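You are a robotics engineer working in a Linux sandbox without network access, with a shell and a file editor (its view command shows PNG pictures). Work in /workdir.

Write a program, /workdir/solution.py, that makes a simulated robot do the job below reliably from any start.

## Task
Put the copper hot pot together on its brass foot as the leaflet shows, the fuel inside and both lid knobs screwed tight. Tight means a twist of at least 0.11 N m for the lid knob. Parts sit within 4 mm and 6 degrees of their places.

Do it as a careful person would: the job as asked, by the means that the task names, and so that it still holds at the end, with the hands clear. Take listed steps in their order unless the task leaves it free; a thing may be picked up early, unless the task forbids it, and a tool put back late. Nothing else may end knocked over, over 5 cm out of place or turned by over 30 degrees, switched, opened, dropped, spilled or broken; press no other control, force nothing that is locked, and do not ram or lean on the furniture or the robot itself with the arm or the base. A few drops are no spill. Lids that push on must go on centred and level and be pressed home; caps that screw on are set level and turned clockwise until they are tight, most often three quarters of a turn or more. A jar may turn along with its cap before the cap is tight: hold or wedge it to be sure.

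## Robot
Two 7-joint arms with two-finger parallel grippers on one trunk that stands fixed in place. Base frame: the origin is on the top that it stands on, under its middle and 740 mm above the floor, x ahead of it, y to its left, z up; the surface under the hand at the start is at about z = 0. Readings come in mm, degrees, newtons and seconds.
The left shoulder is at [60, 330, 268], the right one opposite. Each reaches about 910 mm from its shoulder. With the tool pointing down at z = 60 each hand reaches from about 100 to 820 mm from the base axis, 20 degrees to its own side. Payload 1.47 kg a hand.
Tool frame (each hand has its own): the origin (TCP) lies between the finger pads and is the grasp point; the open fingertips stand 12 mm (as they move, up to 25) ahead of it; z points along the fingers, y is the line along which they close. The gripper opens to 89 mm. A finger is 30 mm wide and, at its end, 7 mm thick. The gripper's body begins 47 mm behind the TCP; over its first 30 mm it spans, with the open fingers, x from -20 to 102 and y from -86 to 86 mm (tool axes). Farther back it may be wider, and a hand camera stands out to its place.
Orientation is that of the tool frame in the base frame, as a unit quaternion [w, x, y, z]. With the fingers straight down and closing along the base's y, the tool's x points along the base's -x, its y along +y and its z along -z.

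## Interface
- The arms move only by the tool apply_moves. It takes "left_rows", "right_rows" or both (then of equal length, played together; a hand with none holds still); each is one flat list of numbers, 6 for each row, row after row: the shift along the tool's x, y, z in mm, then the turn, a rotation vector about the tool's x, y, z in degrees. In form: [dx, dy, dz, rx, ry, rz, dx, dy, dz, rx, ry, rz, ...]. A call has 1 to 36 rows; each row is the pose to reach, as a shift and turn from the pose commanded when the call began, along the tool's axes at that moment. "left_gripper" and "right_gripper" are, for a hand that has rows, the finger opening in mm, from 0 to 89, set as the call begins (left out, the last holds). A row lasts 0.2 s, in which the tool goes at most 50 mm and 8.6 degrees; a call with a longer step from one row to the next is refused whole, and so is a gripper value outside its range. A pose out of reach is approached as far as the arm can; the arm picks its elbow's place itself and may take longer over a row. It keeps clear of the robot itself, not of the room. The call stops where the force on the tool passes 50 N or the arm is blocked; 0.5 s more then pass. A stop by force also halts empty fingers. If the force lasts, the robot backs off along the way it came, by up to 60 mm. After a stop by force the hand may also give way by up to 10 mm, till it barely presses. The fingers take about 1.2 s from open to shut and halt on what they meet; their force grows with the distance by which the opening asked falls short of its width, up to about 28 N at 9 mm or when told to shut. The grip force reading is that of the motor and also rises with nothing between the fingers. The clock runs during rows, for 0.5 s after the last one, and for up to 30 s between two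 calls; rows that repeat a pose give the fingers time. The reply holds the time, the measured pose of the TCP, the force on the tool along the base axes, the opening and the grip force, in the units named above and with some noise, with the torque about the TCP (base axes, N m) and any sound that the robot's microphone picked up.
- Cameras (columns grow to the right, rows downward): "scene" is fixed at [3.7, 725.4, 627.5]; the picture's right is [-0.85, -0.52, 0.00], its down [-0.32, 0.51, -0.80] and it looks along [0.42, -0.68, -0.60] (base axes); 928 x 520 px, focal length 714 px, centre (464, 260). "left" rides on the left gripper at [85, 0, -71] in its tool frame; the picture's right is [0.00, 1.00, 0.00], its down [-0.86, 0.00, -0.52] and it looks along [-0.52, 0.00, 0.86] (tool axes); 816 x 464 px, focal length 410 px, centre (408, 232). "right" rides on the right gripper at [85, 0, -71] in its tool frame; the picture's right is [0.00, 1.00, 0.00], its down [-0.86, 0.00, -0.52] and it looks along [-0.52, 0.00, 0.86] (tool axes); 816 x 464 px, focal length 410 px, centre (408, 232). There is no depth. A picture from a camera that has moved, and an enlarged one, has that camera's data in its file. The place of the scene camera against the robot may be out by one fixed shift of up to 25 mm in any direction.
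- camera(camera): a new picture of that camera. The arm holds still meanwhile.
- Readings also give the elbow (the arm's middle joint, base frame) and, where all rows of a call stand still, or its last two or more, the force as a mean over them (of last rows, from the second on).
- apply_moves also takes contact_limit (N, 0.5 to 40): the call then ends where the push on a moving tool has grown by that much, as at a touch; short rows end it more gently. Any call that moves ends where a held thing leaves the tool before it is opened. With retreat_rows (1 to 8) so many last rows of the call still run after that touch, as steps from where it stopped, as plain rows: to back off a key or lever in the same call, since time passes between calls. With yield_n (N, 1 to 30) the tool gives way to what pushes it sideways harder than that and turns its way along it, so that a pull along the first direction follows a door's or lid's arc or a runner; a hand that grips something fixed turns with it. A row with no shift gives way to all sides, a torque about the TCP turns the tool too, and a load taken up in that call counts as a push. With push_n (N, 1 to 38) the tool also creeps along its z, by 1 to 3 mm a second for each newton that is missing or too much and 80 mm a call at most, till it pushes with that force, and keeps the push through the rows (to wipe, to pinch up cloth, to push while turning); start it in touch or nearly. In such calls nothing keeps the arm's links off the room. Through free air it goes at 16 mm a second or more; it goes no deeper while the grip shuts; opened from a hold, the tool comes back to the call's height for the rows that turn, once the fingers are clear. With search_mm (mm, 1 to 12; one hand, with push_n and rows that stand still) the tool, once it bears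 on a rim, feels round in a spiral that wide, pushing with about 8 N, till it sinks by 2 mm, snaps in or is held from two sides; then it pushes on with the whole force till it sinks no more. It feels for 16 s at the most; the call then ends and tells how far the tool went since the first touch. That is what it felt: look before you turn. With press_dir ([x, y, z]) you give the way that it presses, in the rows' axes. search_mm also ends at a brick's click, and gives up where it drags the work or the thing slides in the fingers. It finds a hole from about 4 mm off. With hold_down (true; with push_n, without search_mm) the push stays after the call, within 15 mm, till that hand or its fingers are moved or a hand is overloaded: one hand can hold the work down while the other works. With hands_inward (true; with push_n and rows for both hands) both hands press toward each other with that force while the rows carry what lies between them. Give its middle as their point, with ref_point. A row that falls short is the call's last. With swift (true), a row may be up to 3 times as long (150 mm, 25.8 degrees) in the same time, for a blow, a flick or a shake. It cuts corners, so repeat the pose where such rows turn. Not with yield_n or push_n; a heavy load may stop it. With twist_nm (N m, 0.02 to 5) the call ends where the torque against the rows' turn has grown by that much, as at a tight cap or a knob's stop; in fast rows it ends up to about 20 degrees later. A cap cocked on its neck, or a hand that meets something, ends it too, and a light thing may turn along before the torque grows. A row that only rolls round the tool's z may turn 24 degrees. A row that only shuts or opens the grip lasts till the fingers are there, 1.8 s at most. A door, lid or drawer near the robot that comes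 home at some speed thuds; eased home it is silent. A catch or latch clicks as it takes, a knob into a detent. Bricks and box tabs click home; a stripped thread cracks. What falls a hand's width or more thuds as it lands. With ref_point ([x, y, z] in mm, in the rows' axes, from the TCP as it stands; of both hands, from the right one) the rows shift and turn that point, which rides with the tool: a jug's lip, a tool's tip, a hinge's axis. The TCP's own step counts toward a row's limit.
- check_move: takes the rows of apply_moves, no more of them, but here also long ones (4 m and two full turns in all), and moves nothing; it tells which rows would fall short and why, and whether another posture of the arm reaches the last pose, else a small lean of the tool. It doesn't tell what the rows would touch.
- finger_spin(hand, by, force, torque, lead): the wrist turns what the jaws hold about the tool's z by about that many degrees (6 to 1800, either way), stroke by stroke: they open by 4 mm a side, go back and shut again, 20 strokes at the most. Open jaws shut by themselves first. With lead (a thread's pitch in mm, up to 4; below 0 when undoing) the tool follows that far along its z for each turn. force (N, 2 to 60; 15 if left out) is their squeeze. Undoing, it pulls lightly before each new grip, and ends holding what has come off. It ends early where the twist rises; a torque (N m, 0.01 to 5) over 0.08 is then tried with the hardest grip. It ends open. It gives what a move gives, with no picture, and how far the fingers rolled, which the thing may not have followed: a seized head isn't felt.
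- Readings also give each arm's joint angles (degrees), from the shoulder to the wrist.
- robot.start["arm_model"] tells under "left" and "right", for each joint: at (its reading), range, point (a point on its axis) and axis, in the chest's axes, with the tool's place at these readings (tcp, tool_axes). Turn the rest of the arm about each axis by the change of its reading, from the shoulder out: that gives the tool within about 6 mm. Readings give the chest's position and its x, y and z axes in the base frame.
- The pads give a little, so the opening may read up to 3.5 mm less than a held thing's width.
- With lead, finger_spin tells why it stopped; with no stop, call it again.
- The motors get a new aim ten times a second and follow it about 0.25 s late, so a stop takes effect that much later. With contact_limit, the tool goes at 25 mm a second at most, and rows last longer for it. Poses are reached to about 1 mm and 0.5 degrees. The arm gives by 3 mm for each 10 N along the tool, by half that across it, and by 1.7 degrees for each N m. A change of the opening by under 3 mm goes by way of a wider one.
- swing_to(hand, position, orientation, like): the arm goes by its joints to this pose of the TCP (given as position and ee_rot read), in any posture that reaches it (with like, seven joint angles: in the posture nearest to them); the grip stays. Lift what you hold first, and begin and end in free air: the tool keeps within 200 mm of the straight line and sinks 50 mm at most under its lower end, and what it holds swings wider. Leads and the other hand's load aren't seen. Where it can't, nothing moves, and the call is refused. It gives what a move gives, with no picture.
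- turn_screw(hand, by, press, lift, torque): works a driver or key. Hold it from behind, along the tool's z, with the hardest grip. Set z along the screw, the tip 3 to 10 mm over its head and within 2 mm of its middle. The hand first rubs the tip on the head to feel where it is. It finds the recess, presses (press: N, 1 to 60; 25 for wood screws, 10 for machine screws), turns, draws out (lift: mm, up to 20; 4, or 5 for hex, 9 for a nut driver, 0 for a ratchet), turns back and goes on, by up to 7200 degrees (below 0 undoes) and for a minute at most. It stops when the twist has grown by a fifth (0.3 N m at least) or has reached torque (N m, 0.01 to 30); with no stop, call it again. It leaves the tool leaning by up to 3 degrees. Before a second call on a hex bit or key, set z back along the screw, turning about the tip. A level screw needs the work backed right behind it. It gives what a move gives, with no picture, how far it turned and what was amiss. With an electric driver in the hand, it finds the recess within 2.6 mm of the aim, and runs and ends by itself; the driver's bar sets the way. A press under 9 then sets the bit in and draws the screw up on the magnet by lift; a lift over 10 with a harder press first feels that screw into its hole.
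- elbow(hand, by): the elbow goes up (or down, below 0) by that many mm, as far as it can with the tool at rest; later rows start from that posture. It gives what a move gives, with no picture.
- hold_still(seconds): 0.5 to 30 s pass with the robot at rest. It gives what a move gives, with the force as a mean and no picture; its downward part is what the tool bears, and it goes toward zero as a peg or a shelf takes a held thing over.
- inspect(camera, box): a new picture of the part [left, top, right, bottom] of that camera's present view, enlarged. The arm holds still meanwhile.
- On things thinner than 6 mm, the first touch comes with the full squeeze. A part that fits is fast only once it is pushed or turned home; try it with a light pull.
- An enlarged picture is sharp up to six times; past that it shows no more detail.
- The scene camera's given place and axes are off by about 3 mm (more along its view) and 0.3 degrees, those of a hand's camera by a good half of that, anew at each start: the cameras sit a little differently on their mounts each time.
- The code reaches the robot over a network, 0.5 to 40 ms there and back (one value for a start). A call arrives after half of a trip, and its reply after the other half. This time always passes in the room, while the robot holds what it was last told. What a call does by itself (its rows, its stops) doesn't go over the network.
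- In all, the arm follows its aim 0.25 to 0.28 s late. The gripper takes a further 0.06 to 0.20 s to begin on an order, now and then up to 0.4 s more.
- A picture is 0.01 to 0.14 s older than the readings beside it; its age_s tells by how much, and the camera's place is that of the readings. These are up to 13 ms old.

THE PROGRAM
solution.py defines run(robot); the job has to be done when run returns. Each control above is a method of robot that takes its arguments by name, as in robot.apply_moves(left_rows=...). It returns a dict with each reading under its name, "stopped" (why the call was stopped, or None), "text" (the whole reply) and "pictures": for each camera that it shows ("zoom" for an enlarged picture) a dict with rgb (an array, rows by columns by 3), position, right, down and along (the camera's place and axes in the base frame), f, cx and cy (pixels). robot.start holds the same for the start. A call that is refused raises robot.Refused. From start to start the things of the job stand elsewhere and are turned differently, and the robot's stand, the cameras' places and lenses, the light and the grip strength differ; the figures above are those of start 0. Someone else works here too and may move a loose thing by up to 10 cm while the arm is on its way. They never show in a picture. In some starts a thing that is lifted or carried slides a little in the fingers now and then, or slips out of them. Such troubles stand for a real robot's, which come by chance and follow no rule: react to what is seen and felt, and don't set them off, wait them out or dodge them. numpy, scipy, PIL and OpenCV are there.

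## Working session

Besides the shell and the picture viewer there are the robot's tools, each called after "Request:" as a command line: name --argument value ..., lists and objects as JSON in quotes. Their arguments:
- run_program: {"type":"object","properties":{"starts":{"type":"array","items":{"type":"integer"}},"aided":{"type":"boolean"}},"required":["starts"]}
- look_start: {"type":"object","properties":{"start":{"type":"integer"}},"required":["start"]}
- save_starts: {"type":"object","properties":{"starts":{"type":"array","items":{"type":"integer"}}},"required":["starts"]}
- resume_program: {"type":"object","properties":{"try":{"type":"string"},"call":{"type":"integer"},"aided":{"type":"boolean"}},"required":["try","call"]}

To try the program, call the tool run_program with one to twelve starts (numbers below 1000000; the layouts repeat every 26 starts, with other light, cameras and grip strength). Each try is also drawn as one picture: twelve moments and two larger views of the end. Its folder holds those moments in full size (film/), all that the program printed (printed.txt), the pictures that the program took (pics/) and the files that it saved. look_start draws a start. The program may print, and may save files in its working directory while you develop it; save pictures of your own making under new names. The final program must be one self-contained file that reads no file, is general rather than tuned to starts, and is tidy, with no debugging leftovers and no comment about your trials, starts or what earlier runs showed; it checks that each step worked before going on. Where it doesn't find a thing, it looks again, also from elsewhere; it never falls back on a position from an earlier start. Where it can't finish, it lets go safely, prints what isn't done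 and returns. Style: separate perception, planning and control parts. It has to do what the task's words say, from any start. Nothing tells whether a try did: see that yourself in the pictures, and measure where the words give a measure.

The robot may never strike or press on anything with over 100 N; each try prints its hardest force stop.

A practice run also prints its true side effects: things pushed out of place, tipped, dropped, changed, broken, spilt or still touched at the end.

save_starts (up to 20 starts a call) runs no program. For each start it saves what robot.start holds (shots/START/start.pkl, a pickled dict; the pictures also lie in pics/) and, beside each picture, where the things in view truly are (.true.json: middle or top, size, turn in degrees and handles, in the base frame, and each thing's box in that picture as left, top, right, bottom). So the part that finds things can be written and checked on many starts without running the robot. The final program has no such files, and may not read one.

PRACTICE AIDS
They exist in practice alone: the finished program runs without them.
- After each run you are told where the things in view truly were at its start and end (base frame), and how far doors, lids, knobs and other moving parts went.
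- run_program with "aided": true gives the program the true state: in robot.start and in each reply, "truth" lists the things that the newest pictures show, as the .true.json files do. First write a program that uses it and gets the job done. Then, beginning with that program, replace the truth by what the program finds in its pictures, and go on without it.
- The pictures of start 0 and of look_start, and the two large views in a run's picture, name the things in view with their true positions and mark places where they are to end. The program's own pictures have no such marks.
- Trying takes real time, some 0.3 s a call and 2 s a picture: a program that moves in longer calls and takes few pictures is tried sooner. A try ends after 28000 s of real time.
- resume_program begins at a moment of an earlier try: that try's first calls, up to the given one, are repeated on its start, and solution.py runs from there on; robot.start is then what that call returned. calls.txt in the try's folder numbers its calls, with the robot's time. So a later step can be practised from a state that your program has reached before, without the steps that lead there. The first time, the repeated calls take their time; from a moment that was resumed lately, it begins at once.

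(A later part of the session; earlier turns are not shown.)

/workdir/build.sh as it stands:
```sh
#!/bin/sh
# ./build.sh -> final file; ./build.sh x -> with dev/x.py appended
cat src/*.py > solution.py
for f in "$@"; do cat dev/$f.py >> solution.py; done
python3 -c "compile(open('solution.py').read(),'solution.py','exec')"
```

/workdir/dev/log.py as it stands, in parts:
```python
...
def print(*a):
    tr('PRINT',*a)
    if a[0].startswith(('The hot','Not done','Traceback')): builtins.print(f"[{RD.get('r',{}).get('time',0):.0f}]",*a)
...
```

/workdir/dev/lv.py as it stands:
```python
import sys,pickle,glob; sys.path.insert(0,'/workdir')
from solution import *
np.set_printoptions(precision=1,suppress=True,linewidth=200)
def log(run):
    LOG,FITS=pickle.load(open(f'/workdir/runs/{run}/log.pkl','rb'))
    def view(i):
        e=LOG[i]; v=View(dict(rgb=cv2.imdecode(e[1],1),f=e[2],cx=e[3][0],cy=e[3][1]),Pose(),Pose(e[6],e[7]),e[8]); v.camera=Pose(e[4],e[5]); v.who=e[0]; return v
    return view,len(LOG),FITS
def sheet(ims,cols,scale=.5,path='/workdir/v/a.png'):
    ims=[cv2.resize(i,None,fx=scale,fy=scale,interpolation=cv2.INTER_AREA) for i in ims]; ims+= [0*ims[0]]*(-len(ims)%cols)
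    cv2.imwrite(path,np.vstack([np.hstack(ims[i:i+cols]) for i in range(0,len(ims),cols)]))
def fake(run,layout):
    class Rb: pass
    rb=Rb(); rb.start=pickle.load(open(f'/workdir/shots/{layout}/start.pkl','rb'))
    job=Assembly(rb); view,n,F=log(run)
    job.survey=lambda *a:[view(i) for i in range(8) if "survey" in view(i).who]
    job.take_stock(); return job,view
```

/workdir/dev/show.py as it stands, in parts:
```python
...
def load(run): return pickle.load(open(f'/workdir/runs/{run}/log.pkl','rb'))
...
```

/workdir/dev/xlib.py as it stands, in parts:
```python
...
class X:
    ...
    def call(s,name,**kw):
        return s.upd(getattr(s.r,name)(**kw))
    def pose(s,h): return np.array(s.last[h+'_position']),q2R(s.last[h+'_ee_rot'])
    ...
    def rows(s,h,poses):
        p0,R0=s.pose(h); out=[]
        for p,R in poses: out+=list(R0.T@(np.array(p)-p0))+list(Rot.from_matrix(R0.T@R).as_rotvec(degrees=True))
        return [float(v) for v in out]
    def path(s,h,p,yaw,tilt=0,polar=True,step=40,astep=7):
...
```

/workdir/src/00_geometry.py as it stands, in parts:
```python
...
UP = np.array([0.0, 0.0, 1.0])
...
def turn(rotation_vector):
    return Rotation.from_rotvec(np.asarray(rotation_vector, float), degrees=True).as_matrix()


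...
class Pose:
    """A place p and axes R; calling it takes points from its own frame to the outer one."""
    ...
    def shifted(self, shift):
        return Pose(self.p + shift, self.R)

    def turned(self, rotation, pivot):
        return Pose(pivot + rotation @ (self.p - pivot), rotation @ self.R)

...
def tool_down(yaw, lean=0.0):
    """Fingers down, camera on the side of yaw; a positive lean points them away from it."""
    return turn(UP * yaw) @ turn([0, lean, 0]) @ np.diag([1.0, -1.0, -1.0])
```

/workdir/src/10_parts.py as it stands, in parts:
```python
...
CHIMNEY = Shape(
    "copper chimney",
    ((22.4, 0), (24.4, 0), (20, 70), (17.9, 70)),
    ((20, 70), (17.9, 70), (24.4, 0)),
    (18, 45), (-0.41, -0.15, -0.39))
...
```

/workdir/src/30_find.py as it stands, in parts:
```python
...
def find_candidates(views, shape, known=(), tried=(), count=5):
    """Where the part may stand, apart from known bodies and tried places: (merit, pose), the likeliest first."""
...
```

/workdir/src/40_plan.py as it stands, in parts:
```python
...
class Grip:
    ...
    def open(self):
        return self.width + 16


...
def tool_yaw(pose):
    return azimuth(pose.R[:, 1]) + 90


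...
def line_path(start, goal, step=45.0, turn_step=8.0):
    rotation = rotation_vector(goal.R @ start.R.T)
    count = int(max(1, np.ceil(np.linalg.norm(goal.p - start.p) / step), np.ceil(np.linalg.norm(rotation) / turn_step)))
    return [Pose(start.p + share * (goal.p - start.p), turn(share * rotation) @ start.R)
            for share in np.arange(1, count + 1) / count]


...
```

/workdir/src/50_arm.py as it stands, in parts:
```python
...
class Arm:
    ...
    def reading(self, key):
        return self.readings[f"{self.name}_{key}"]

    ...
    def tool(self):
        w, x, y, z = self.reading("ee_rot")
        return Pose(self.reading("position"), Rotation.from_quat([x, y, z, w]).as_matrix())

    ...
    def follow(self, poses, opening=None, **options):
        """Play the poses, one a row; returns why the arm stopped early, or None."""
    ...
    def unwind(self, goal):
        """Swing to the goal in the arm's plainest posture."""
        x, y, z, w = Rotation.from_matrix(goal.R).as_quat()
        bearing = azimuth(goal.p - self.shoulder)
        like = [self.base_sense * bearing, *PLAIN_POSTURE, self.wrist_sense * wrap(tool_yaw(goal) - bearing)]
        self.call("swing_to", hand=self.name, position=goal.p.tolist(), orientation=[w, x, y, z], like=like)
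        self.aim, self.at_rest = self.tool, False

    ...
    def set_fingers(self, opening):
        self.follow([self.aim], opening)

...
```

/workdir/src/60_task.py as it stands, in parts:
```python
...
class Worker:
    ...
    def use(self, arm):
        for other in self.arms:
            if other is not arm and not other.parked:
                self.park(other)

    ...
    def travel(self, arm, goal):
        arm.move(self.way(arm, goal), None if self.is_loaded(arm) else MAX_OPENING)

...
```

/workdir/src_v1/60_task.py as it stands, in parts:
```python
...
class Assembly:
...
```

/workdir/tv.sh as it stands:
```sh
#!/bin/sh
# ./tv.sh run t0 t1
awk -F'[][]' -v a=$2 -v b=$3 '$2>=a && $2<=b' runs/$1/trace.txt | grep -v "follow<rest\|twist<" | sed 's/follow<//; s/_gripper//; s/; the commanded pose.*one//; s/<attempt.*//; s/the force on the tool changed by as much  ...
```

```bash
cd /workdir && ./tv.sh 036_start3039 428 480 200 | sed 's/c<//' | head -48; echo; ./tv.sh 036_start3034 108 122 200 | grep -v "mv \|look"; grep "fit_standing.*tablet" runs/036_start3034/trace.txt | sed 's/ cpu.*//; s/guess.*->//; s/yaw.*sup/sup/' | head -20
```

```text
[ 428.3] mv r 1 {} -> [134.9 108.8 162.7] yaw 191 J7 110 w 24.6 F [0.6, -0.3, -0.7] Tz 0.01 call2<move<line J [ 59 0 21 128 -1 51 -109]
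[ 429.8] mv r 1 {} -> [136. 109.5 162.6] yaw 191 J7 110 w 24.6 F [-1.0, 0.3, -1.1] Tz -0.01 call2<move<line J [ 59 0 21 128 -1 51 -109]
[ 431.3] mv r 1 {} -> [135.2 109. 162.5] yaw 191 J7 110 w 24.6 F [-0.2, 0.6, -0.5] Tz 0.01 call2<move<line J [ 59 0 21 128 0 51 -110]
[ 432.8] mv r 1 {} -> [134.8 107.6 162.5] yaw 191 J7 110 w 24.6 F [0.1, -0.2, 0.5] Tz 0.03 call2<move<line J [ 59 0 21 128 0 51 -110]
[ 434.3] mv r 1 {} -> [134.8 107.7 162.5] yaw 191 J7 110 w 24.6 F [-0.3, -0.1, -1.1] Tz 0.03 call2<move<line J [ 59 0 21 129 -1 51 -109]
[ 435.8] mv r 1 {} -> [135.7 108.1 162.2] yaw 191 J7 110 w 24.6 F [0.2, 0.1, 0.3] Tz 0.02 call2<move<line J [ 59 0 21 129 -1 51 -110]
[ 437.3] mv r 1 {} -> [135.6 108. 162.3] yaw 191 J7 110 w 24.6 F [0.5, -0.1, -0.3] Tz -0.01 call2<move<line J [ 59 0 21 129 -1 51 -110]
[ 441.0] mv r 12 {'push_n': 6} -> [135.3 108.3 152.9] yaw 191 J7 110 w 24.6 F [-0.8, -1.8, 5.5] Tz -0.04 call2<start_knob<fit_knob J [ 59 0 21 129 -1 49 -110]
[ 443.7] mv r 11 {'push_n': 2, 'twist_nm': 0.07} -> [135.8 108.3 152.8] yaw 111 J7 30 w 24.6 F [-0.1, -1.0, 2.5] Tz 0.02 call2<screw_knob<fit_knob J [ 58 1 21 128 -1 51 -30]
[ 444.6] mv r 1 {'right': 33.0} -> [135.2 107.7 151.5] yaw 111 J7 30 w 32.5 F [-0.9, -0.2, -0.5] Tz 0.0 call2<set_fingers<screw_knob J [ 58 1 21 128 -1 51 -30]
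[ 446.4] mv r 6 {'swift': True} -> [135.2 106.7 151.2] yaw 191 J7 111 w 32.5 F [0.9, 0.1, 0.1] Tz -0.01 call2<move<screw_knob J [ 56 0 23 129 0 49 -110]
[ 447.8] mv r 1 {'right': 0.0} -> [135.2 106.7 151.3] yaw 191 J7 110 w 24.8 F [-0.4, -0.3, 0.9] Tz 0.02 call2<set_fingers<screw_knob J [ 56 0 23 129 0 49 -110]
[ 450.5] mv r 11 {'push_n': 2, 'twist_nm': 0.07} -> [135.3 107.7 151. ] yaw 112 J7 31 w 24.8 F [0.2, 0.5, 0.3] Tz 0.03 call2<screw_knob<fit_knob J [ 56 1 24 129 0 50 -30]
[ 451.6] mv r 1 {'right': 33.0} -> [135.1 107.3 150.7] yaw 112 J7 31 w 33.3 F [0.4, 0.2, -0.6] Tz -0.02 call2<set_fingers<screw_knob J [ 56 1 24 129 0 50 -30]
[ 453.2] mv r 5 {'swift': True} -> [135.8 108.4 151.7] yaw 192 J7 111 w 33.2 F [0.5, 0.8, -0.1] Tz 0.01 call2<move<screw_knob J [ 54 1 25 129 0 49 -111]
[ 454.5] mv r 1 {'right': 0.0} -> [135.9 108.3 151.7] yaw 191 J7 110 w 24.8 F [0.2, -0.2, 0.7] Tz -0.02 call2<set_fingers<screw_knob J [ 54 1 25 129 0 49 -110]
[ 457.3] mv r 11 {'push_n': 2, 'twist_nm': 0.07} -> [135.7 108.3 151.5] yaw 111 J7 31 w 24.8 F [0.4, -2.0, 2.5] Tz 0.02 call2<screw_knob<fit_knob J [ 54 1 25 129 0 49 -30]
[ 458.2] mv r 1 {'right': 33.0} -> [135.7 108.2 150.6] yaw 111 J7 31 w 32.6 F [-0.4, 0.1, -0.4] Tz 0.02 call2<set_fingers<screw_knob J [ 54 1 25 129 0 49 -30]
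[ 459.8] mv r 5 {'swift': True} -> [135.3 107.6 150.9] yaw 192 J7 111 w 32.6 F [-0.3, 0.2, -0.5] Tz 0.0 call2<move<screw_knob J [ 52 0 27 129 0 49 -110]
[ 461.1] mv r 1 {'right': 0.0} -> [135.2 107.8 151. ] yaw 191 J7 111 w 24.8 F [-1.1, -0.1, -0.2] Tz -0.01 call2<set_fingers<screw_knob J [ 52 1 27 129 0 49 -110]
[ 463.9] mv r 11 {'push_n': 2, 'twist_nm': 0.07} -> [135.6 108.3 150.5] yaw 111 J7 31 w 24.8 F [-0.4, 1.1, -0.3] Tz 0.01 call2<screw_knob<fit_knob J [ 52 1 27 129 0 49 -30]
[ 465.0] mv r 1 {'right': 33.0} -> [135.5 108. 150. ] yaw 111 J7 31 w 33.3 F [-0.9, -0.5, -0.7] Tz 0.0 call2<set_fingers<screw_knob J [ 52 1 27 129 0 49 -30]
[ 466.6] mv r 5 {'swift': True} -> [134.5 107.5 150.1] yaw 191 J7 111 w 33.3 F [0.4, 0.5, -0.1] Tz 0.03 call2<move<screw_knob J [ 51 0 29 129 0 49 -110]
[ 467.9] mv r 1 {'right': 0.0} -> [134.5 107.5 150.1] yaw 191 J7 110 w 24.4 F [0.3, 0.2, 0.5] Tz -0.05 call2<set_fingers<screw_knob J [ 51 0 29 129 0 49 -110]
[ 470.7] mv r 11 {'push_n': 2, 'twist_nm': 0.07} -> [134.7 108.2 149.9] yaw 111 J7 30 w 24.4 F [0.7, -0.9, 3.2] Tz 0.04 call2<screw_knob<fit_knob J [ 51 1 29 129 0 49 -30]
[ 472.2] mv r 1 {'right': 33.0} -> [134.4 107.9 149.4] yaw 111 J7 30 w 33.1 F [-0.2, 0.3, 0.2] Tz 0.02 call2<set_fingers<screw_knob J [ 51 1 29 129 0 49 -30]
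[ 473.9] mv r 6 {'swift': True} -> [135.9 107.6 151.7] yaw 192 J7 111 w 33.1 F [0.6, -0.4, -0.2] Tz -0.01 call2<move<screw_knob J [ 49 0 30 129 0 49 -110]
[ 475.3] mv r 1 {'right': 0.0} -> [136. 107.7 151.8] yaw 191 J7 111 w 24.7 F [-0.7, -0.5, -0.4] Tz 0.01 call2<set_fingers<screw_knob J [ 49 0 30 129 0 49 -110]
[ 478.0] mv r 11 {'push_n': 2, 'twist_nm': 0.07} -> [135. 107.6 151.6] yaw 111 J7 30 w 24.7 F [0.4, -1.2, 2.6] Tz 0.02 call2<screw_knob<fit_knob J [ 49 1 30 129 0 49 -30]
[ 479.0] mv r 1 {'right': 33.0} -> [135.1 107.8 150.5] yaw 111 J7 30 w 32.7 F [-0.6, 0.3, -0.1] Tz -0.02 call2<set_fingers<screw_knob J [ 49 1 30 129 0 49 -30]

[ 112.6] fit_standing 18 fuel cup guess [257.9 198.2 6. ] -> [258.4 198.9 6.1] yaw -15.0 tilt 0.0 sup 1.00 n 150
[ 112.6] fit_standing 18 fuel cup guess [258.4 198.9 6. ] -> [258.4 198.9 6. ] yaw -15.0 tilt 0.0 sup 1.00 n 150
[ 112.6] SITS fuel cup True [0.5 0.7 6. ] yaw -15.0
[ 112.6] PRINT The fuel cup is fitted.
[ 112.6] plan fuel tablet [406.2 210. 0. ] ('left', 'cost 0.01 best 0.01 yaw -135 lean 0.0 final -150 stroke 0.0', array([258.4, 198.9, 9. ])) 1728
[ 116.0] fit_standing 19 fuel tablet guess [406.2 210. 0. ] -> [408.5 210.9 -0.3] yaw 0.0 tilt 0.0 sup 0.88 n 50
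[ 119.4] fit_standing 20 fuel tablet guess [408.5 210.9 -0.3] -> [408.5 210.9 -0.3] yaw 0.0 tilt 0.0 sup 0.00 n 0
[ 119.4] PRINT Setback: the fuel tablet is no longer under the hand.
[ 116.0]   fit_standing 19 fuel tablet  [408.5 210.9  -0.3] sup 0.88 n 50
[ 119.4]   fit_standing 20 fuel tablet  [408.5 210.9  -0.3] sup 0.00 n 0
[ 131.1]   fit_standing 23 fuel tablet  [408.  210.4   0.1] sup 1.00 n 34
[ 133.1]   fit_standing 24 fuel tablet  [408.  210.4   0.1] sup 0.00 n 0
[ 144.1]   fit_standing 27 fuel tablet  [407.7 210.6   0.3] sup 1.00 n 27
[ 146.2]   fit_standing 28 fuel tablet  [407.7 210.6   0.3] sup 0.00 n 0
[ 157.2]   fit_standing 31 fuel tablet  [407.9 210.3   0. ] sup 1.00 n 27
[ 159.2]   fit_standing 32 fuel tablet  [407.9 210.3   0. ] sup 0.00 n 0
[ 170.8]   fit_standing 35 fuel tablet  [407.6 210.6  -0.1] sup 1.00 n 41
[ 174.3]   fit_standing 36 fuel tablet  [407.6 210.6  -0.1] sup 0.00 n 0
[ 185.6]   fit_standing 39 fuel tablet  [407.8 210.7   0.1] sup 1.00 n 34
[ 187.6]   fit_standing 40 fuel tablet  [407.8 210.7   0.1] sup 0.00 n 0
[ 198.7]   fit_standing 43 fuel tablet  [408.  210.7   0.1] sup 1.00 n 27
[ 200.7]   fit_standing 44 fuel tablet  [408.  210.7   0.1] sup 0.00 n 0
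[ 212.6]   fit_standing 47 fuel tablet  [408.1 210.8  -0.2] sup 1.00 n 28
[ 215.9]   fit_standing 48 fuel tablet  [407.9 210.5   0.1] sup 1.00 n 28
[ 232.3]   fit_standing 50 fuel tablet  [257.7 198.1   9.8] sup 0.94 n 63
[ 232.3]   fit_standing 50 fuel tablet  [258.  198.4   9. ] sup 0.97 n 64
```

```bash
cd /workdir && cat > dev/p3039.py <<'E'


def run(robot):
    np.set_printoptions(precision=1,suppress=True,linewidth=200)
    job=Assembly(robot); arm,left=job.arms; r=arm.readings
    job.scene.room.heights=job.scene.room.heights*0+100
    left.parked=False; job.use(arm)
    def show(t,s=None):
        extra=[l for l in r['text'].split('\n') if not l.startswith(('time','left','right','chest'))]
        print(t,arm.tool.p,f"yaw {tool_yaw(arm.tool):.0f}",np.array(arm.reading('joint angles')).astype(int),f"t {r['time']:.1f}",s,' '.join(extra)[:260])
    def home():
        arm.unwind(Pose([400,-150,300],tool_down(60)))
        job.travel(arm,Pose([135,108,152],tool_down(191))); arm.set_fingers(25); show('home')
    def turnby(a,n): return arm.follow([arm.aim.turned(turn(a*s*UP),arm.aim.p) for s in np.arange(1,n+1)/n])
    for trial in range(2):
        home()
        for i in range(25):
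            s=turnby(-80,11) or turnby(80,11) if trial==0 else (turnby(-60,8) if i==0 else None)
            s=s or arm.follow([arm.aim.shifted(np.array([-4.,0,0]))])
            if s or 'reach' in r['text'] or 'short' in r['text']: break
        show(f'step {i}',s)
        for k in range(3): show('turn-5',turnby(-5,2))
        show('turn+30',turnby(30,4))
        show('up',arm.follow(line_path(arm.aim,arm.aim.shifted(60*UP),15)))
        print(arm.call('check_move',**arm.rows([arm.aim.shifted(60*UP)]))['text'][:300])
        for by in (-30,30):
            try: arm.call('elbow',hand='right',by=by); show(f'elbow {by}'); print(arm.reading('elbow'))
            except Setback as e: print(e)
        show('+x',arm.follow(line_path(arm.aim,arm.aim.shifted(np.array([30.,0,60])),15)))
        show('up',arm.follow(line_path(arm.aim,arm.aim.shifted(100*UP),15)))
    print({k:np.array(v).tolist() for k,v in robot.start['arm_model']['right'].items() if k=='range'})
E
./build.sh p3039; sed -n 140,330p src/40_plan.py
```

```text
        return next(body for body in self.built if body.shape is shape)

    def others(self, body=None):
        return [other for other in self.loose + self.built if other is not body]

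    def around(self, place, body=None):
        return [other for other in self.others(body) if level_distance(other.middle, place) < 150 + other.shape.size]

    def near(self, body):
        return self.around(body.middle, body)

    def hides(self, point, eye):
        return any(hidden_by_body(point[None], eye, body)[0] for body in self.around(point))

    def knobs(self):
        return [body for body in self.built if body.shape is KNOB]

    def seats(self, step):
        """Where the step's part may go; the yaw of a knob's seat points away from the chimney."""
        base = self.part(step.base).pose
        if step.shape is KNOB:
            return [upright(base(STUD_CIRCLE * heading(side)) + step.seat * UP, base.yaw + side) for side in (0, 180)]
        return [upright(base.p + step.seat * UP, base.yaw)]

    def free_studs(self):
        return [seat for seat in self.seats(KNOB_STEP)
                if all(level_distance(seat.p, knob.pose.p) > 30 for knob in self.knobs())]

    def is_on_stud(self, knob):
        """Whether a knob may have caught the thread, so that it would drag the lid along."""
        seat = Body(KNOB, self.seat(KNOB_STEP, knob.middle))
        return level_distance(knob.middle, seat.middle) < 7 and abs(knob.middle[2] - seat.middle[2]) < 8

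    def target(self, step):
        """The seat, drawn a little toward the foot's axis so that errors do not add up."""
        seat = self.seats(step)[0].p
        inward = (self.part(FOOT).pose.p - seat) * (1, 1, 0)
        return seat + unit(inward) * min(0.6 * np.linalg.norm(inward), 0.8)

    def seat(self, step, place):
        return min(self.seats(step), key=lambda seat: level_distance(seat.p, place))

    def is_seated(self, step, body):
        """Whether the part is on its seat; the tablet need only be in its cup."""
        seat = self.seat(step, body.pose.p).p
        play, height = (6 if step.shape is TABLET else 3.3), (1 if step.shape is KNOB else 2.5)
        over = body.pose.p[2] - seat[2]
        return level_distance(body.pose.p, seat) < play and -2.8 < over < height and body.pose.tilt < 4.5


def ramp(value, easy, limit):
    return np.maximum(0.0, (value - easy) / (limit - easy)) ** 2


def strain(shoulder, places, axes):
    """0 for tool poses that the arm takes with ease, 1 about at its limits."""
    x, y, z = (places - WRIST_BACK * axes[..., 2] - shoulder).T
    stretch = np.hypot(np.hypot(x, y) - WRIST_INWARD, z)
    twist = abs(wrap(90 + np.degrees(np.arctan2(axes[..., 1, 1], axes[..., 0, 1]) - np.arctan2(y, x))))
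    points = places[..., None, :] + hand_points(40) @ np.swapaxes(axes, -1, -2)
    own, other = (level_distance(points, shoulder * (1, side, 1)).min(-1) for side in (1, -1))
    crowding = ramp(own, 120, 70) + ramp(other, 140, 95)
    return ramp(stretch, 560, 650) + ramp(stretch, 165, 134) + ramp(twist, 120, 172) + crowding


def grasp_pose(shape, pose, yaw, lean=0.0):
    """The tool's pose round an upright part."""
    grip, axes = GRIPS[shape], tool_down(yaw, lean)
    tips = max(grip.tips, grip.floor + 15 * abs(np.sin(np.radians(lean))))
    return Pose(pose.p + tips * UP + grip.offset * axes[:, 1] - fingertip_reach(grip.width) * axes[:, 2], axes)


def hold_poses(body, hold):
    """Places and axes of the tool, from about above, that close on a part in any pose, and how
    far off the middle of the pads each has it."""
    around, swing, side = grid(YAWS + azimuth(body.pose.R[2]), np.radians(YAWS), (1, -1)).T
    outward, along = (heading(around + by) @ body.pose.R.T for by in (0, 90))
    axis = np.broadcast_to(body.pose.axis, outward.shape)
    closing, third = (axis, outward) if hold.endwise else (outward, axis)
    closing, approach = side[:, None] * closing, np.cos(swing)[:, None] * third + np.sin(swing)[:, None] * along
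    usable = (approach[:, 2] < -0.6) & (abs(closing[:, 2]) < 0.65) & ((side > 0) | (hold.radius > 0))
    axes = np.stack([np.cross(closing, approach), closing, approach], -1)[usable]
    contacts = body.pose(hold.height * UP) + hold.radius * outward[usable]
    pads = grid((0, -8, 8), [0], (-11, -5))
    places = contacts - np.einsum("nij,pj->pni", axes, pads + fingertip_reach(hold.width) * UP)
    off_centre = np.linalg.norm(pads - pads[0], axis=1).repeat(len(axes))
    return places.reshape(-1, 3), np.tile(axes, (len(pads), 1, 1)), off_centre


def righting(axes_in_hand):
    """The hand's axes that stand a part most nearly upright, and a cost for the tilt that is left."""
    options = np.array([tool_down(0, lean) @ turn([roll, 0, 0]) for lean, roll in LEANS])
    tilts = np.degrees(np.arccos(np.clip(axes_in_hand @ options[:, 2].T, -1, 1)))
    costs = 0.002 * tilts + 0.025 * np.maximum(tilts - 10, 0) + abs(LEANS) @ (0.001, 0.012)
    return options[costs.argmin(-1)], costs.min(-1)


def scraping(points, bodies):
    """0 for points clear of the bodies and the table, growing as more of them touch."""
    return 0.25 * np.clip(1.5 - clearance(points, bodies), 0, 3).sum(-1)


def viewpoint(point, distance, yaw):
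    """The tool pose that has the point in the middle of the picture at that distance."""
    axes = tool_down(yaw)
    return Pose(point - axes @ CAMERA_MOUNT(distance * UP), axes)


def close_view(body, yaw):
    """A tool pose that shows the whole part, and the near side of a wide one."""
    point = np.array([*body.middle[:2], body.top]) + max(body.shape.radius - 45, 0) * heading(yaw)
    return viewpoint(point, max(190, 3 * body.shape.radius), yaw)


def line_path(start, goal, step=45.0, turn_step=8.0):
    rotation = rotation_vector(goal.R @ start.R.T)
    count = int(max(1, np.ceil(np.linalg.norm(goal.p - start.p) / step), np.ceil(np.linalg.norm(rotation) / turn_step)))
    return [Pose(start.p + share * (goal.p - start.p), turn(share * rotation) @ start.R)
            for share in np.arange(1, count + 1) / count]


def even_path(poses, step, turn_step=8.0):
    """The way through these poses, in even steps."""
    fine = [pose for a, b in zip(poses, poses[1:]) for pose in line_path(a, b, step / 8, turn_step / 8)]
    path, last = [], poses[0]
    for pose, following in zip(fine, fine[1:]):
        ahead = last.inverse() @ following
        if np.linalg.norm(ahead.p) > step or np.linalg.norm(rotation_vector(ahead.R)) > turn_step:
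            path.append(pose)
            last = pose
    return path + fine[-1:]


def arc_path(shoulder, start, goal, wrist, step=45.0, turn_step=7.5):
    """Poses that go round the arm's base, turning the wrist the way that stays in its range.

    wrist is about how far the hand is turned, at the start, from pointing its camera outward.
    """
    ends = []
    for pose, near in ((start, wrist), (goal, 0.0)):
        bearing = azimuth(pose.p - shoulder)
        yaw = bearing + near + wrap(tool_yaw(pose) - bearing - near)
        lean = rotation_vector(tool_down(yaw).T @ pose.R)
        ends.append([level_distance(pose.p, shoulder), bearing, pose.p[2], yaw, *lean])
    first, last = np.array(ends)
    change = abs(last - first)
    length = np.linalg.norm([change[0], max(first[0], last[0]) * np.radians(change[1]), change[2]])
    count = int(max(1, np.ceil(length / step), np.ceil((change[3] + np.linalg.norm(change[4:])) / turn_step)))
    bounds = (max(start.p[0], goal.p[0], shoulder[0] + 390), np.inf)
    return [Pose([*np.minimum((shoulder + radius * heading(bearing))[:2], bounds), z], tool_down(yaw) @ turn(lean))
            for radius, bearing, z, yaw, *lean in np.linspace(first, last, count + 1)[1:]]


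def route(shoulder, start, goal, wrist, room, points, bodies):
    """An arc to the goal, raised so that these points of the tool frame pass over everything."""
    arc = [start, *arc_path(shoulder, start, goal, wrist)]
    height = CLEARANCE + max(pose.p[2] + room.depths(pose(points), bodies).max() for pose in arc)
    raised = [pose.shifted(max(height - pose.p[2], 0) * UP) for pose in arc]
    return line_path(start, raised[0]) + raised[1:] + line_path(raised[-1], goal)


def low_routes(shoulder, start, goal, wrist, room, points, bodies):
    """Ways for a load, best first: round things rather than over them, so that it has not far to fall."""
    arc = [start, *arc_path(shoulder, start, goal, wrist, 12.0, 4.0)]
    places, axes = np.array([pose.p for pose in arc]), np.array([pose.R for pose in arc])
    offsets = np.einsum("tij,pj->tpi", axes, points)
    sideways = unit(np.cross(UP, goal.p - start.p))
    phase = np.linspace(0, np.pi, len(arc))[:, None]
    options = []
    for bow, wave in product(span(160, 32), span(50, 25)):
        way = places + (bow * np.sin(phase) + wave * np.sin(2 * phase)) * sideways
        swept = way[:, None] + offsets
        needed = way[:, 2] + room.depths(swept.reshape(-1, 3), bodies).reshape(len(arc), -1).max(1) + CLEARANCE
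        steps = np.linalg.norm(np.diff(way[:, :2], axis=0, prepend=way[:1, :2]), axis=1)
        apart = abs(np.subtract.outer(steps.cumsum(), steps.cumsum()))
        way[:, 2] = (needed - 4 * np.maximum(apart - 12, 0)).max(1)
        effort = strain(shoulder, way, axes).max()
        effort += ramp(swept[..., 0].max() - room.far_edge, -50, -25)
        options.append((steps @ (way[:, 2] + offsets[..., 2].min(1)) + 4000 * effort + abs(bow) + abs(wave), way))
    for _, way in sorted(options, key=lambda option: option[0])[:len(options) // 2]:
        yield even_path([start, *map(Pose, way, axes), goal], 30.0)
```

Request:
run_program --starts '[3039]' --aided true

```text
start 3039: the program ran to its end; ended at 66 s after 38 calls; force stops 0; side effects: none; picture: runs/037_start3039/film.png
truly, at the start (base frame, mm): brass foot middle [191.0, 78.0, 7.0], turned -61.0 degrees; fuel cup middle [368.0, 121.0, 11.0], turned 140.0 degrees; fuel tablet middle [453.0, 51.0, 9.0], turned 86.0 degrees; vented stand middle [521.0, 332.0, 29.0], turned -107.0 degrees; copper bowl middle [256.0, 304.0, 38.0], turned -69.0 degrees; copper chimney middle [376.0, 23.0, 35.0], turned 57.0 degrees; ring lid middle [260.0, -167.0, 16.0], turned -79.0 degrees; brass damper middle [408.0, -60.0, 16.0], turned -107.0 degrees; lid knob middle [478.0, -199.0, 13.0], turned 153.0 degrees; lid knob middle [336.0, -307.0, 13.0], turned -176.0 degrees; copper pot leaflet middle [627.0, -4.0, 133.0], turned -88.0 degrees; slotted divider middle [346.0, -386.0, 37.0], turned 0.0 degrees; slotted divider middle [346.0, -421.0, 37.0], turned 0.0 degrees; slotted divider middle [346.0, -456.0, 37.0], turned 0.0 degrees; divider rack middle [346.0, -439.0, 14.0], turned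 -90.0 degrees; slotted divider middle [346.0, -491.0, 37.0], turned 0.0 degrees
truly, at the end (base frame, mm): brass foot middle [191.0, 78.0, 7.0], turned -61.0 degrees; fuel cup middle [368.0, 121.0, 11.0], turned 140.0 degrees; fuel tablet middle [453.0, 51.0, 9.0], turned 86.0 degrees; vented stand middle [521.0, 332.0, 29.0], turned -107.0 degrees; copper bowl middle [256.0, 304.0, 38.0], turned -69.0 degrees; copper chimney middle [376.0, 23.0, 35.0], turned 57.0 degrees; ring lid middle [260.0, -167.0, 16.0], turned -79.0 degrees; brass damper middle [408.0, -60.0, 16.0], turned -107.0 degrees; lid knob middle [478.0, -199.0, 13.0], turned 153.0 degrees; lid knob middle [336.0, -307.0, 13.0], turned -176.0 degrees; bitter melon ring middle [229.0, 508.0, 13.0], turned 107.0 degrees; food tray middle [266.0, 545.0, 6.0], turned -90.0 degrees; bitter melon ring middle [302.0, 508.0, 13.0], turned 124.0 degrees; bitter melon ring middle [375.0, 508.0, 13.0], turned 141.0 degrees
home [133.  105.3 149.7] yaw 191 [  57    0   23  130    0   49 -110] t 13.9 None 
step 2 [127.  107.3 151.9] yaw 127 [ 53   0  28 129   0  49 -45] t 29.0 the arm fell short 
turn-5 [127.1 107.3 151.9] yaw 127 [ 53   0  28 129   0  49 -45] t 29.9 None 
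turn-5 [127.1 107.3 151.9] yaw 126 [ 53   0  28 129   0  49 -44] t 30.9 the arm fell short 
turn-5 [127.  107.3 151.9] yaw 126 [ 53   0  28 129   0  49 -44] t 31.8 None 
turn+30 [126.4 108.3 151.9] yaw 156 [ 52   0  28 129   0  49 -74] t 33.1 None 
up [127.2 108.8 213.9] yaw 156 [ 52  -4  28 123   2  60 -76] t 34.5 None 
every row is in reach
elbow -30 [127.4 109.1 213.8] yaw 156 [ -5 -26  77 122  28  66 -97] t 36.3 None 
[-55.6, -267.3, 537.3]
elbow 30 [127.5 109.  214.1] yaw 156 [ 10 -11  67 123  11  61 -84] t 37.4 None 
[15.8, -289.6, 559.1]
+x [156.3 109.6 271.9] yaw 156 [ 10 -12  62 115  11  70 -87] t 39.0 None 
up [155.3 107.9 372. ] yaw 156 [ 11 -11  59  99  10  86 -86] t 40.9 None 
home [132.4 109.3 153.6] yaw 191 [  56    1   24  128    0   50 -109] t 49.9 None 
step 2 [126.8 108.3 152.2] yaw 131 [ 56   0  24 129   0  50 -49] t 54.3 None 
turn-5 [126.8 108.2 152.4] yaw 131 [ 56   0  24 129   0  50 -49] t 55.2 None 
turn-5 [126.8 108.2 152.3] yaw 131 [ 56   0  24 129   0  50 -49] t 56.2 the arm fell short 
turn-5 [126.8 108.2 152.3] yaw 131 [ 56   0  24 129   0  50 -49] t 57.1 None 
turn+30 [126.9 108.2 152.2] yaw 161 [ 55   0  25 129   0  50 -79] t 58.5 None 
up [125.9 109.2 212. ] yaw 161 [ 55  -4  25 123   2  60 -81] t 59.8 None 
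every row is in reach
elbow -30 [126.2 109.3 211.8] yaw 161 [  -6  -26   78  122   28   66 -101] t 61.6 None 
[-57.6, -262.3, 537.4]
elbow 30 [126.5 109.2 212. ] yaw 161 [ 10 -10  68 123  10  61 -87] t 62.8 None 
[20.4, -290.4, 561.2]
+x [154.7 110.8 272.1] yaw 161 [ 10 -11  62 114  10  71 -91] t 64.3 None 
up [156.2 109.8 373.2] yaw 161 [ 11 -10  59  98   8  87 -90] t 66.3 None 
{'range': [[-175.0, 175.0], [-116.0, 118.0], [-175.0, 175.0], [-3.0, 181.0], [-175.0, 175.0], [-95.0, 178.0], [-175.0, 175.0]]}
```

```bash
cd /workdir && ./build.sh && python3 - <<'E'
import sys; sys.path.insert(0,'/workdir/dev')
from lv import *
job,view=fake('036_start3034',18)
for b in job.scene.loose: print(b.shape.name,b.pose.p)
V=[view(i) for i in range(8)]
print([(round(m,2),p.p) for m,p in find_candidates(V,CHIMNEY)])
sheet([view(i).rgb[...,::-1] for i in (0,4,5,19,20,23)],3,.6)
E
```

```text
brass foot [255.5 200.    0. ]
lid knob [479.3 -68.7   0. ]
fuel tablet [404.7 208.5   0. ]
fuel cup [452.5 288.    0. ]
lid knob [337.7  73.3   0. ]
ring lid [177. -31.   0.]
vented stand [394.  422.5   0. ]
brass damper [ 518.5 -181.     0. ]
copper chimney [430.5 111.    0. ]
copper bowl [234.5 418.    0. ]
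[(np.float64(0.94), array([430.5, 111. ,   0. ])), (np.float64(0.5), array([382. , 172.5,   0. ])), (np.float64(0.28), array([426., 150.,   0.])), (np.float64(0.17), array([348.5, 475. ,   0. ])), (np.float64(0.07), array([ 491., -228.,    0.]))]
```

View /workdir/v/a.png

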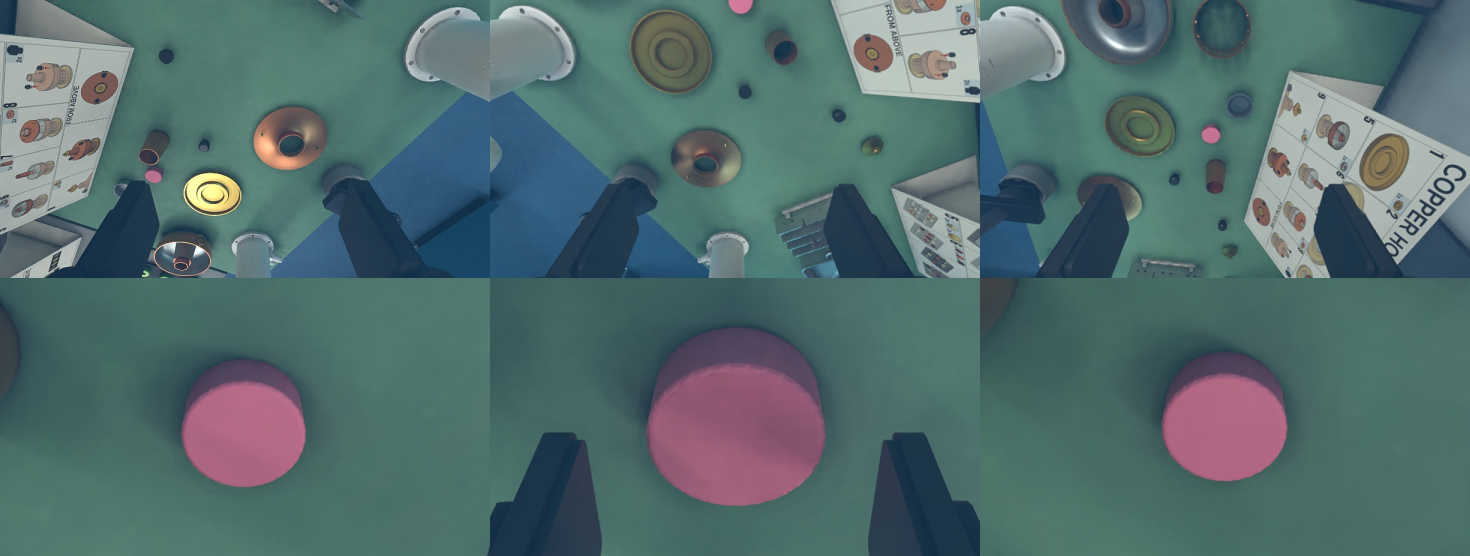

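```bash
cd /workdir && grep -h "plan " runs/036_start3034/trace.txt | cut -c1-130 | sed -n '1,2p;9,20p'; grep -n "def hidden_by_body" -A22 src/*.py | cut -d- -f3-; grep -n "def visible_rims" -A22 src/*.py | cut -d- -f3-;  grep -n "def fit_standing" -B32 -A22 src/20_fit.py | cut -d- -f2-; grep -n "^class Body" -A52 src/10_parts.py | cut -d- -f2-
```

```text
[  89.5] plan fuel cup [451. 288.   0.] ('left', 'cost 0.16 best 0.16 yaw -135 lean 0.0 final -150 stroke 0.0', array([257.5, 198.
[ 112.6] plan fuel tablet [406.2 210.    0. ] ('left', 'cost 0.01 best 0.01 yaw -135 lean 0.0 final -150 stroke 0.0', array([258.4
[ 208.6] plan fuel tablet [408.  210.7   0.1] ('left', 'cost 0.58 best 0.58 yaw -120 lean -10.0 final -120 stroke 0.0', array([258
[ 232.3] plan vented stand [394.  422.5   0. ] ('left', 'cost 0.08 best 0.08 yaw 0 lean 0.0 final -45 stroke 0.0', array([257.9, 1
[ 257.6] plan copper bowl [234.5 418.    0. ] ('left', 'cost 0.30 best 0.30 yaw 0 lean 10.0 final -60 stroke 0.0', array([258.3, 1
[ 266.6] plan copper bowl [236.  422.   -0.3] ('left', 'cost 0.40 best 0.40 yaw 90 lean 10.0 final 71 stroke 0.0', array([258.3, 1
[ 287.1] plan copper chimney [382.  172.5   0. ] ('left', 'cost 0.05 best 0.05 yaw 15 lean 0.0 final 0 stroke 0.0', array([257.8, 
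[ 300.3] plan copper chimney [432.9 115.4   0.2] ('left', 'cost 0.01 best 0.01 yaw -75 lean 0.0 final -75 stroke 0.0', array([257.
[ 324.4] plan ring lid [177. -31.   0.] ('left', 'cost 0.01 best 0.01 yaw -135 lean 0.0 final -90 stroke 0.0', array([257.6, 198.2
[ 328.8] plan ring lid [180.5 -32.2   0.1] ('left', 'cost 0.02 best 0.02 yaw -135 lean 0.0 final -89 stroke 0.0', array([257.6, 19
[ 352.4] plan lid knob [479.3 -68.7   0. ] ('left', 'cost 0.00 best 0.00 yaw -105 lean 0.0 final 100 stroke 80', array([291.2, 254
[ 367.6] plan lid knob [481.2 -68.5  -0.3] ('left', 'cost 0.01 best 0.01 yaw -135 lean 0.0 final 100 stroke 80', array([290.7, 254
[ 388.5] plan lid knob [480.1   5.8  -0.1] ('right', 'cost 0.07 best 0.07 yaw 135 lean 0.0 final 100 stroke 80', array([290.7, 254
[ 541.2] plan lid knob [337.7  73.3   0. ] ('left', 'cost 0.32 best 0.32 yaw -90 lean 0.0 final -81 stroke 80', array([224.4, 141.
src/20_fit.py:13:def hidden_by_body(points, eye, body):
    """Which sight lines cross the body: each is cut with the cones of its profile."""
    to_body = body.pose.inverse()
    start = to_body(points)
    length = np.linalg.norm(to_body(eye) - start, axis=1, keepdims=True)
    way = (to_body(eye) - start) / length
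    r0, z0 = np.array(body.shape.profile, float).T
    r1, z1 = np.roll(r0, -1), np.roll(z0, -1)
    z1 = np.where(z1 == z0, z1 + 0.01, z1)
    slope = (r1 - r0) / (z1 - z0)
    radius, growth = r0 + slope * (start[:, 2:] - z0), slope * way[:, 2:]
    a = (way[:, :2] ** 2).sum(1, keepdims=True) - growth ** 2
    b = (start[:, :2] * way[:, :2]).sum(1, keepdims=True) - radius * growth
    c = (start[:, :2] ** 2).sum(1, keepdims=True) - radius ** 2
    hidden = np.zeros(len(points), bool)
    with np.errstate(invalid="ignore", divide="ignore"):
        for sign in (1, -1):
            t = (sign * np.sqrt(b * b - a * c) - b) / a
            share = (start[:, 2:] + t * way[:, 2:] - z0) / (z1 - z0)
            hidden |= ((t > 0.8) & (t < length) & (share >= 0) & (share <= 1)).any(1)
    return hidden


src/20_fit.py:162:def visible_rims(view, shape, pose, others):
    points, tangents = rim_points(shape)
    seen = view.sees(pose(points), [Body(shape, pose), *others])
    return points[seen], tangents[seen]


@dataclass
class Fit:
    """A fitted pose; support is the share of the rim points in sight that lie on an edge."""
    pose: Pose
    support: float
    points: int


def best_shifts(view, shape, pose, others, shifts, step, count=1):
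    """Those of the shifts, a few steps apart, that best lay the rims along the picture's edges."""
    points, tangents = visible_rims(view, shape, pose, others)
    if len(points) < 12:
        return []
    thin = slice(None, None, 1 + len(points) // 160)
    points, tangents = pose(points[thin]), tangents[thin] @ pose.R.T
    blur = max(0.45 * step * view.scale(pose.p), 0.3)
    field = cv2.GaussianBlur(view.directions, (0, 0), blur)
    def hits(self, pose):
        return int((abs(self.gaps(pose)) < max(0.3, 0.8 / self.scale)).sum())


def refine(view, shape, pose, others, slack, frame=np.eye(3)):
    """Least-squares fit of the rims to the nearest edges.

    slack tells how freely the part may shift along, and turn about, each axis of frame.
    """
    slack = np.array(slack, float)
    free = slack > 0
    pivot = pose(UP * shape.height)

    def moved(values):
        change = np.zeros(6)
        change[free] = values
        return pose.turned(turn(frame @ change[3:]), pivot).shifted(frame @ change[:3])

    values = np.zeros(free.sum())
    for reach in (0.9, 0.7, 0.5, 0.5):
        edges = RimEdges(view, shape, moved(values), others, reach)
        if len(edges.points) < 12:
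            return Fit(pose, 0.0, edges.in_sight)
        values = least_squares(lambda v: np.r_[edges.gaps(moved(v)) / 0.12, v / slack[free]],
                               values, loss="soft_l1", max_nfev=8).x
    return Fit(moved(values), edges.hits(moved(values)) / edges.in_sight, edges.in_sight)


def best_fit(fits, pose):
    return max(fits, key=lambda fit: fit.support, default=Fit(pose, 0.0, 0))


243:def fit_standing(view, shape, guess, others=(), search=8.0, slack=(5, 5, 1, 0, 0, 0)):
    """Locate an upright part that stands within search of the guess."""
    step = max(search / 16, 0.5)
    wide = grid(span(search, step), span(search, step), [0])
    near = grid(span(step + 0.5, 0.5), span(step + 0.5, 0.5), span(min(2 * slack[2], 3), 1.0))
    fits = []
    for _, rough in best_shifts(view, shape, guess, others, wide, step, 3):
        for _, close in best_shifts(view, shape, rough, others, near, 0.5):
            fits.append(refine(view, shape, close, others, slack))
    return best_fit(fits, guess)


def fit_held(view, shape, guess, others=(), search=3.0, swing=0.0):
    """Locate a part between the fingers, where it can slide along the pads and swing about them."""
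    frame = view.tool.R
    pivot = view.tool(UP * (fingertip_reach(view.opening) - 5))
    shifts = grid(span(search, 0.75), span(0.75, 0.75), span(search, 0.75)) @ frame.T
    swung = [guess.turned(turn(frame[:, 1] * angle), pivot) for angle in span(swing, 3.0)]
    rough = [found for pose in swung for found in best_shifts(view, shape, pose, others, shifts, 0.75, 2)]
    rough.sort(key=lambda found: -found[0])
    return best_fit([refine(view, shape, pose, others, (3, 1, 3, 2, 4, 0), frame) for _, pose in rough[:4]], guess)


145:class Body:
    """A part at a pose."""
    shape: Shape
    pose: Pose

    @property
    def middle(self):
        return self.pose(self.shape.height / 2 * UP)

    @property
    def half_width(self):
        tilt = np.radians(self.pose.tilt)
        return float(np.hypot(self.shape.radius, self.shape.height / 2 * np.sin(tilt)))

    @property
    def bottom(self):
        return float(self.pose(self.shape.skin)[:, 2].min())

    @property
    def top(self):
        return float(self.pose(self.shape.skin)[:, 2].max())

    @property
    def on_its_feet(self):
        """Whether it stands upright on the table."""
        return self.pose.tilt < 4 and self.pose.p[2] < 3

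    def distance(self, points):
        local = self.pose.inverse()(points)
        cells = np.stack([local[..., 2] + FAR_OFF, np.hypot(local[..., 0], local[..., 1])], -1) * 4
        cells = np.clip(cells, 0, np.array(self.shape.distances.shape) - 1).astype(int)
        return self.shape.distances[cells[..., 0], cells[..., 1]]

    def overlaps(self, other):
        return level_distance(self.middle, other.middle) < 0.7 * (self.shape.radius + other.shape.radius)


def clearance(points, bodies):
    """Each point's distance from the table or the nearest body."""
    return np.min([points[..., 2], *(body.distance(points) for body in bodies)], 0)
```

```bash
cd /workdir && ./tv.sh 036_start3036 36 66 170 | grep -v "mv \|look"; grep -h "plan \|check" runs/036_start3036/trace.txt | cut -c1-150 | tail -12
```

```text
[ 43.7] fit_standing 8 brass foot guess [250. 421. 0.] -> [248.7 419.3 -4.4] yaw 0.0 tilt 0.0 sup 0.93 n 528
[ 48.3] fit_standing 9 brass foot guess [250. 421. 0.] -> [246.7 419.2 -4.1] yaw 0.0 tilt 0.0 sup 1.00 n 528
[ 52.8] fit_standing 10 brass foot guess [250. 421. 0.] -> [249.3 420.7 -1.7] yaw 0.0 tilt 0.0 sup 0.35 n 528
[ 52.8] PRINT Setback: the brass foot is not where it was.
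[ 303.2] plan lid knob [264.2 574.2   0. ] ('left', 'cost 0.00 best 0.00 yaw 30 lean 0.0 final 160 stroke 80', array([216.1, 477.5, 115.8])) 420
[ 455.9]   check r row 13: the arm is stretched; short by 39.0 mm and 7.0 degrees; no clear posture reaches t
[ 455.9]   check r row 13: the arm is stretched; short by 39.0 mm and 6.0 degrees; no clear posture reaches t
[ 455.9]   check r row 13: the arm is stretched; short by 40.0 mm and 7.0 degrees; no clear posture reaches t
[ 455.9]   check r row 13: the arm is stretched; short by 41.0 mm and 7.0 degrees; no clear posture reaches t
[ 455.9]   check r row 13: the arm is stretched; short by 34.0 mm and 5.0 degrees; no clear posture reaches t
[ 455.9]   check r row 13: the arm is stretched; short by 41.0 mm and 8.0 degrees; no clear posture reaches t
[ 455.9]   check r row 13: the arm is stretched; short by 45.0 mm and 9.0 degrees; no clear posture reaches t
[ 455.9]   check r row 13: the arm is stretched; short by 43.0 mm and 2.0 degrees; no clear posture reaches t
[ 455.9] plan lid knob [107.3 426.    0. ] None 90
[ 480.1] plan lid knob [312.6 252.2   0. ] ('left', 'cost 0.01 best 0.01 yaw -15 lean 0.0 final -24 stroke 80', array([274.5, 361.4, 115.8])) 240
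[ 646.6] plan brass damper [451.5 126.5   0. ] ('left', 'cost 0.02 best 0.02 yaw -90 lean 0.0 final -30 stroke 0.0', array([249.7, 418.7, 180.9])) 566
```

```bash
cd /workdir && awk '$2>300 && $2<680 {k=substr($4,1,2); if(k==p){n++} else {if(p!="") printf "%s%d@%s/%s ",p,n,c,t; p=k;n=1;t=int($2);c=$1}}' runs/034_start3036/calls.txt; echo; python3 - <<'E'
import pickle,numpy as np
R=pickle.load(open('/workdir/v/tints.pkl','rb'))
np.set_printoptions(precision=2,suppress=True)
for name in dict.fromkeys(o[0] for _,O in R for o in O):
    M=[np.sort([o[4] for o in O if o[0]==name]) for _,O in R if O]
    M=[m for m in M if len(m)>1]
    print(name,'min',np.percentile([m[0] for m in M],[0,5,50]),'2nd',np.percentile([m[1] for m in M],[0,5,50]),'mean',np.percentile([m.mean() for m in M],[0,5,50]))
E
```

```text
ch1@244/302 ap5@245/309 ch2@250/318 ap4@252/321 ch1@256/326 ap2@257/331 in1@259/331 ch1@260/332 ap2@261/338 in1@263/338 ch1@264/339 ap2@265/342 in1@267/343 ch1@268/348 ap5@269/355 ch2@274/363 ap4@276/365 ch1@280/370 ap2@281/373 in1@283/373 ch1@284/374 ap2@285/375 in1@287/376 ch1@288/377 ap2@289/379 in1@291/380 ch3@292/380 ap2@295/383 in1@297/384 ch1@298/384 ap2@299/387 in1@301/388 ch1@302/389 ap2@303/391 in1@305/391 ch1@306/392 ap2@307/397 in1@309/398 ch1@310/398 ap2@311/401 in1@313/402 ch1@314/409 ap5@315/416 ch2@320/425 ap4@322/427 ch1@326/433 ap5@327/440 ch2@332/448 ap4@334/449 ch1@338/455 ap5@339/457 ch2@344/465 ap4@346/466 ch1@350/472 ap5@351/476 ch2@356/484 ap4@358/485 ch1@362/490 ap5@363/493 ch2@368/501 ap5@370/502 ch1@375/508 ap2@376/512 in1@378/513 ch1@379/513 ap2@380/515 in1@382/516 ch3@383/516 ap2@386/521 in1@388/522 ap2@389/524 in1@391/525 ap3@392/527 ch1@395/530 ap2@396/535 ca1@398/536 in1@399/536 ap107@400/537 
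brass foot min [0.   0.34 0.8 ] 2nd [0.6  0.85 1.  ] mean [0.72 0.85 0.96]
fuel cup min [0.6 0.6 1. ] 2nd [0.68 0.89 1.  ] mean [0.88 0.92 1.  ]
fuel tablet min [0.6  0.96 1.  ] 2nd [1. 1. 1.] mean [0.9  0.99 1.  ]
vented stand min [0.73 0.86 1.  ] 2nd [0.9  0.93 1.  ] mean [0.81 0.9  1.  ]
copper bowl min [0.5  0.59 0.8 ] 2nd [0.9 1.  1. ] mean [0.75 0.8  0.95]
copper chimney min [0.6  0.86 1.  ] 2nd [0.9 1.  1. ] mean [0.91 0.95 1.  ]
ring lid min [0.5 0.6 1. ] 2nd [1. 1. 1.] mean [0.87 0.93 1.  ]
brass damper min [0.21 0.51 0.84] 2nd [0.5  0.72 1.  ] mean [0.71 0.79 0.95]
lid knob min [0.92 1.   1.  ] 2nd [0.99 1.   1.  ] mean [0.98 1.   1.  ]
```

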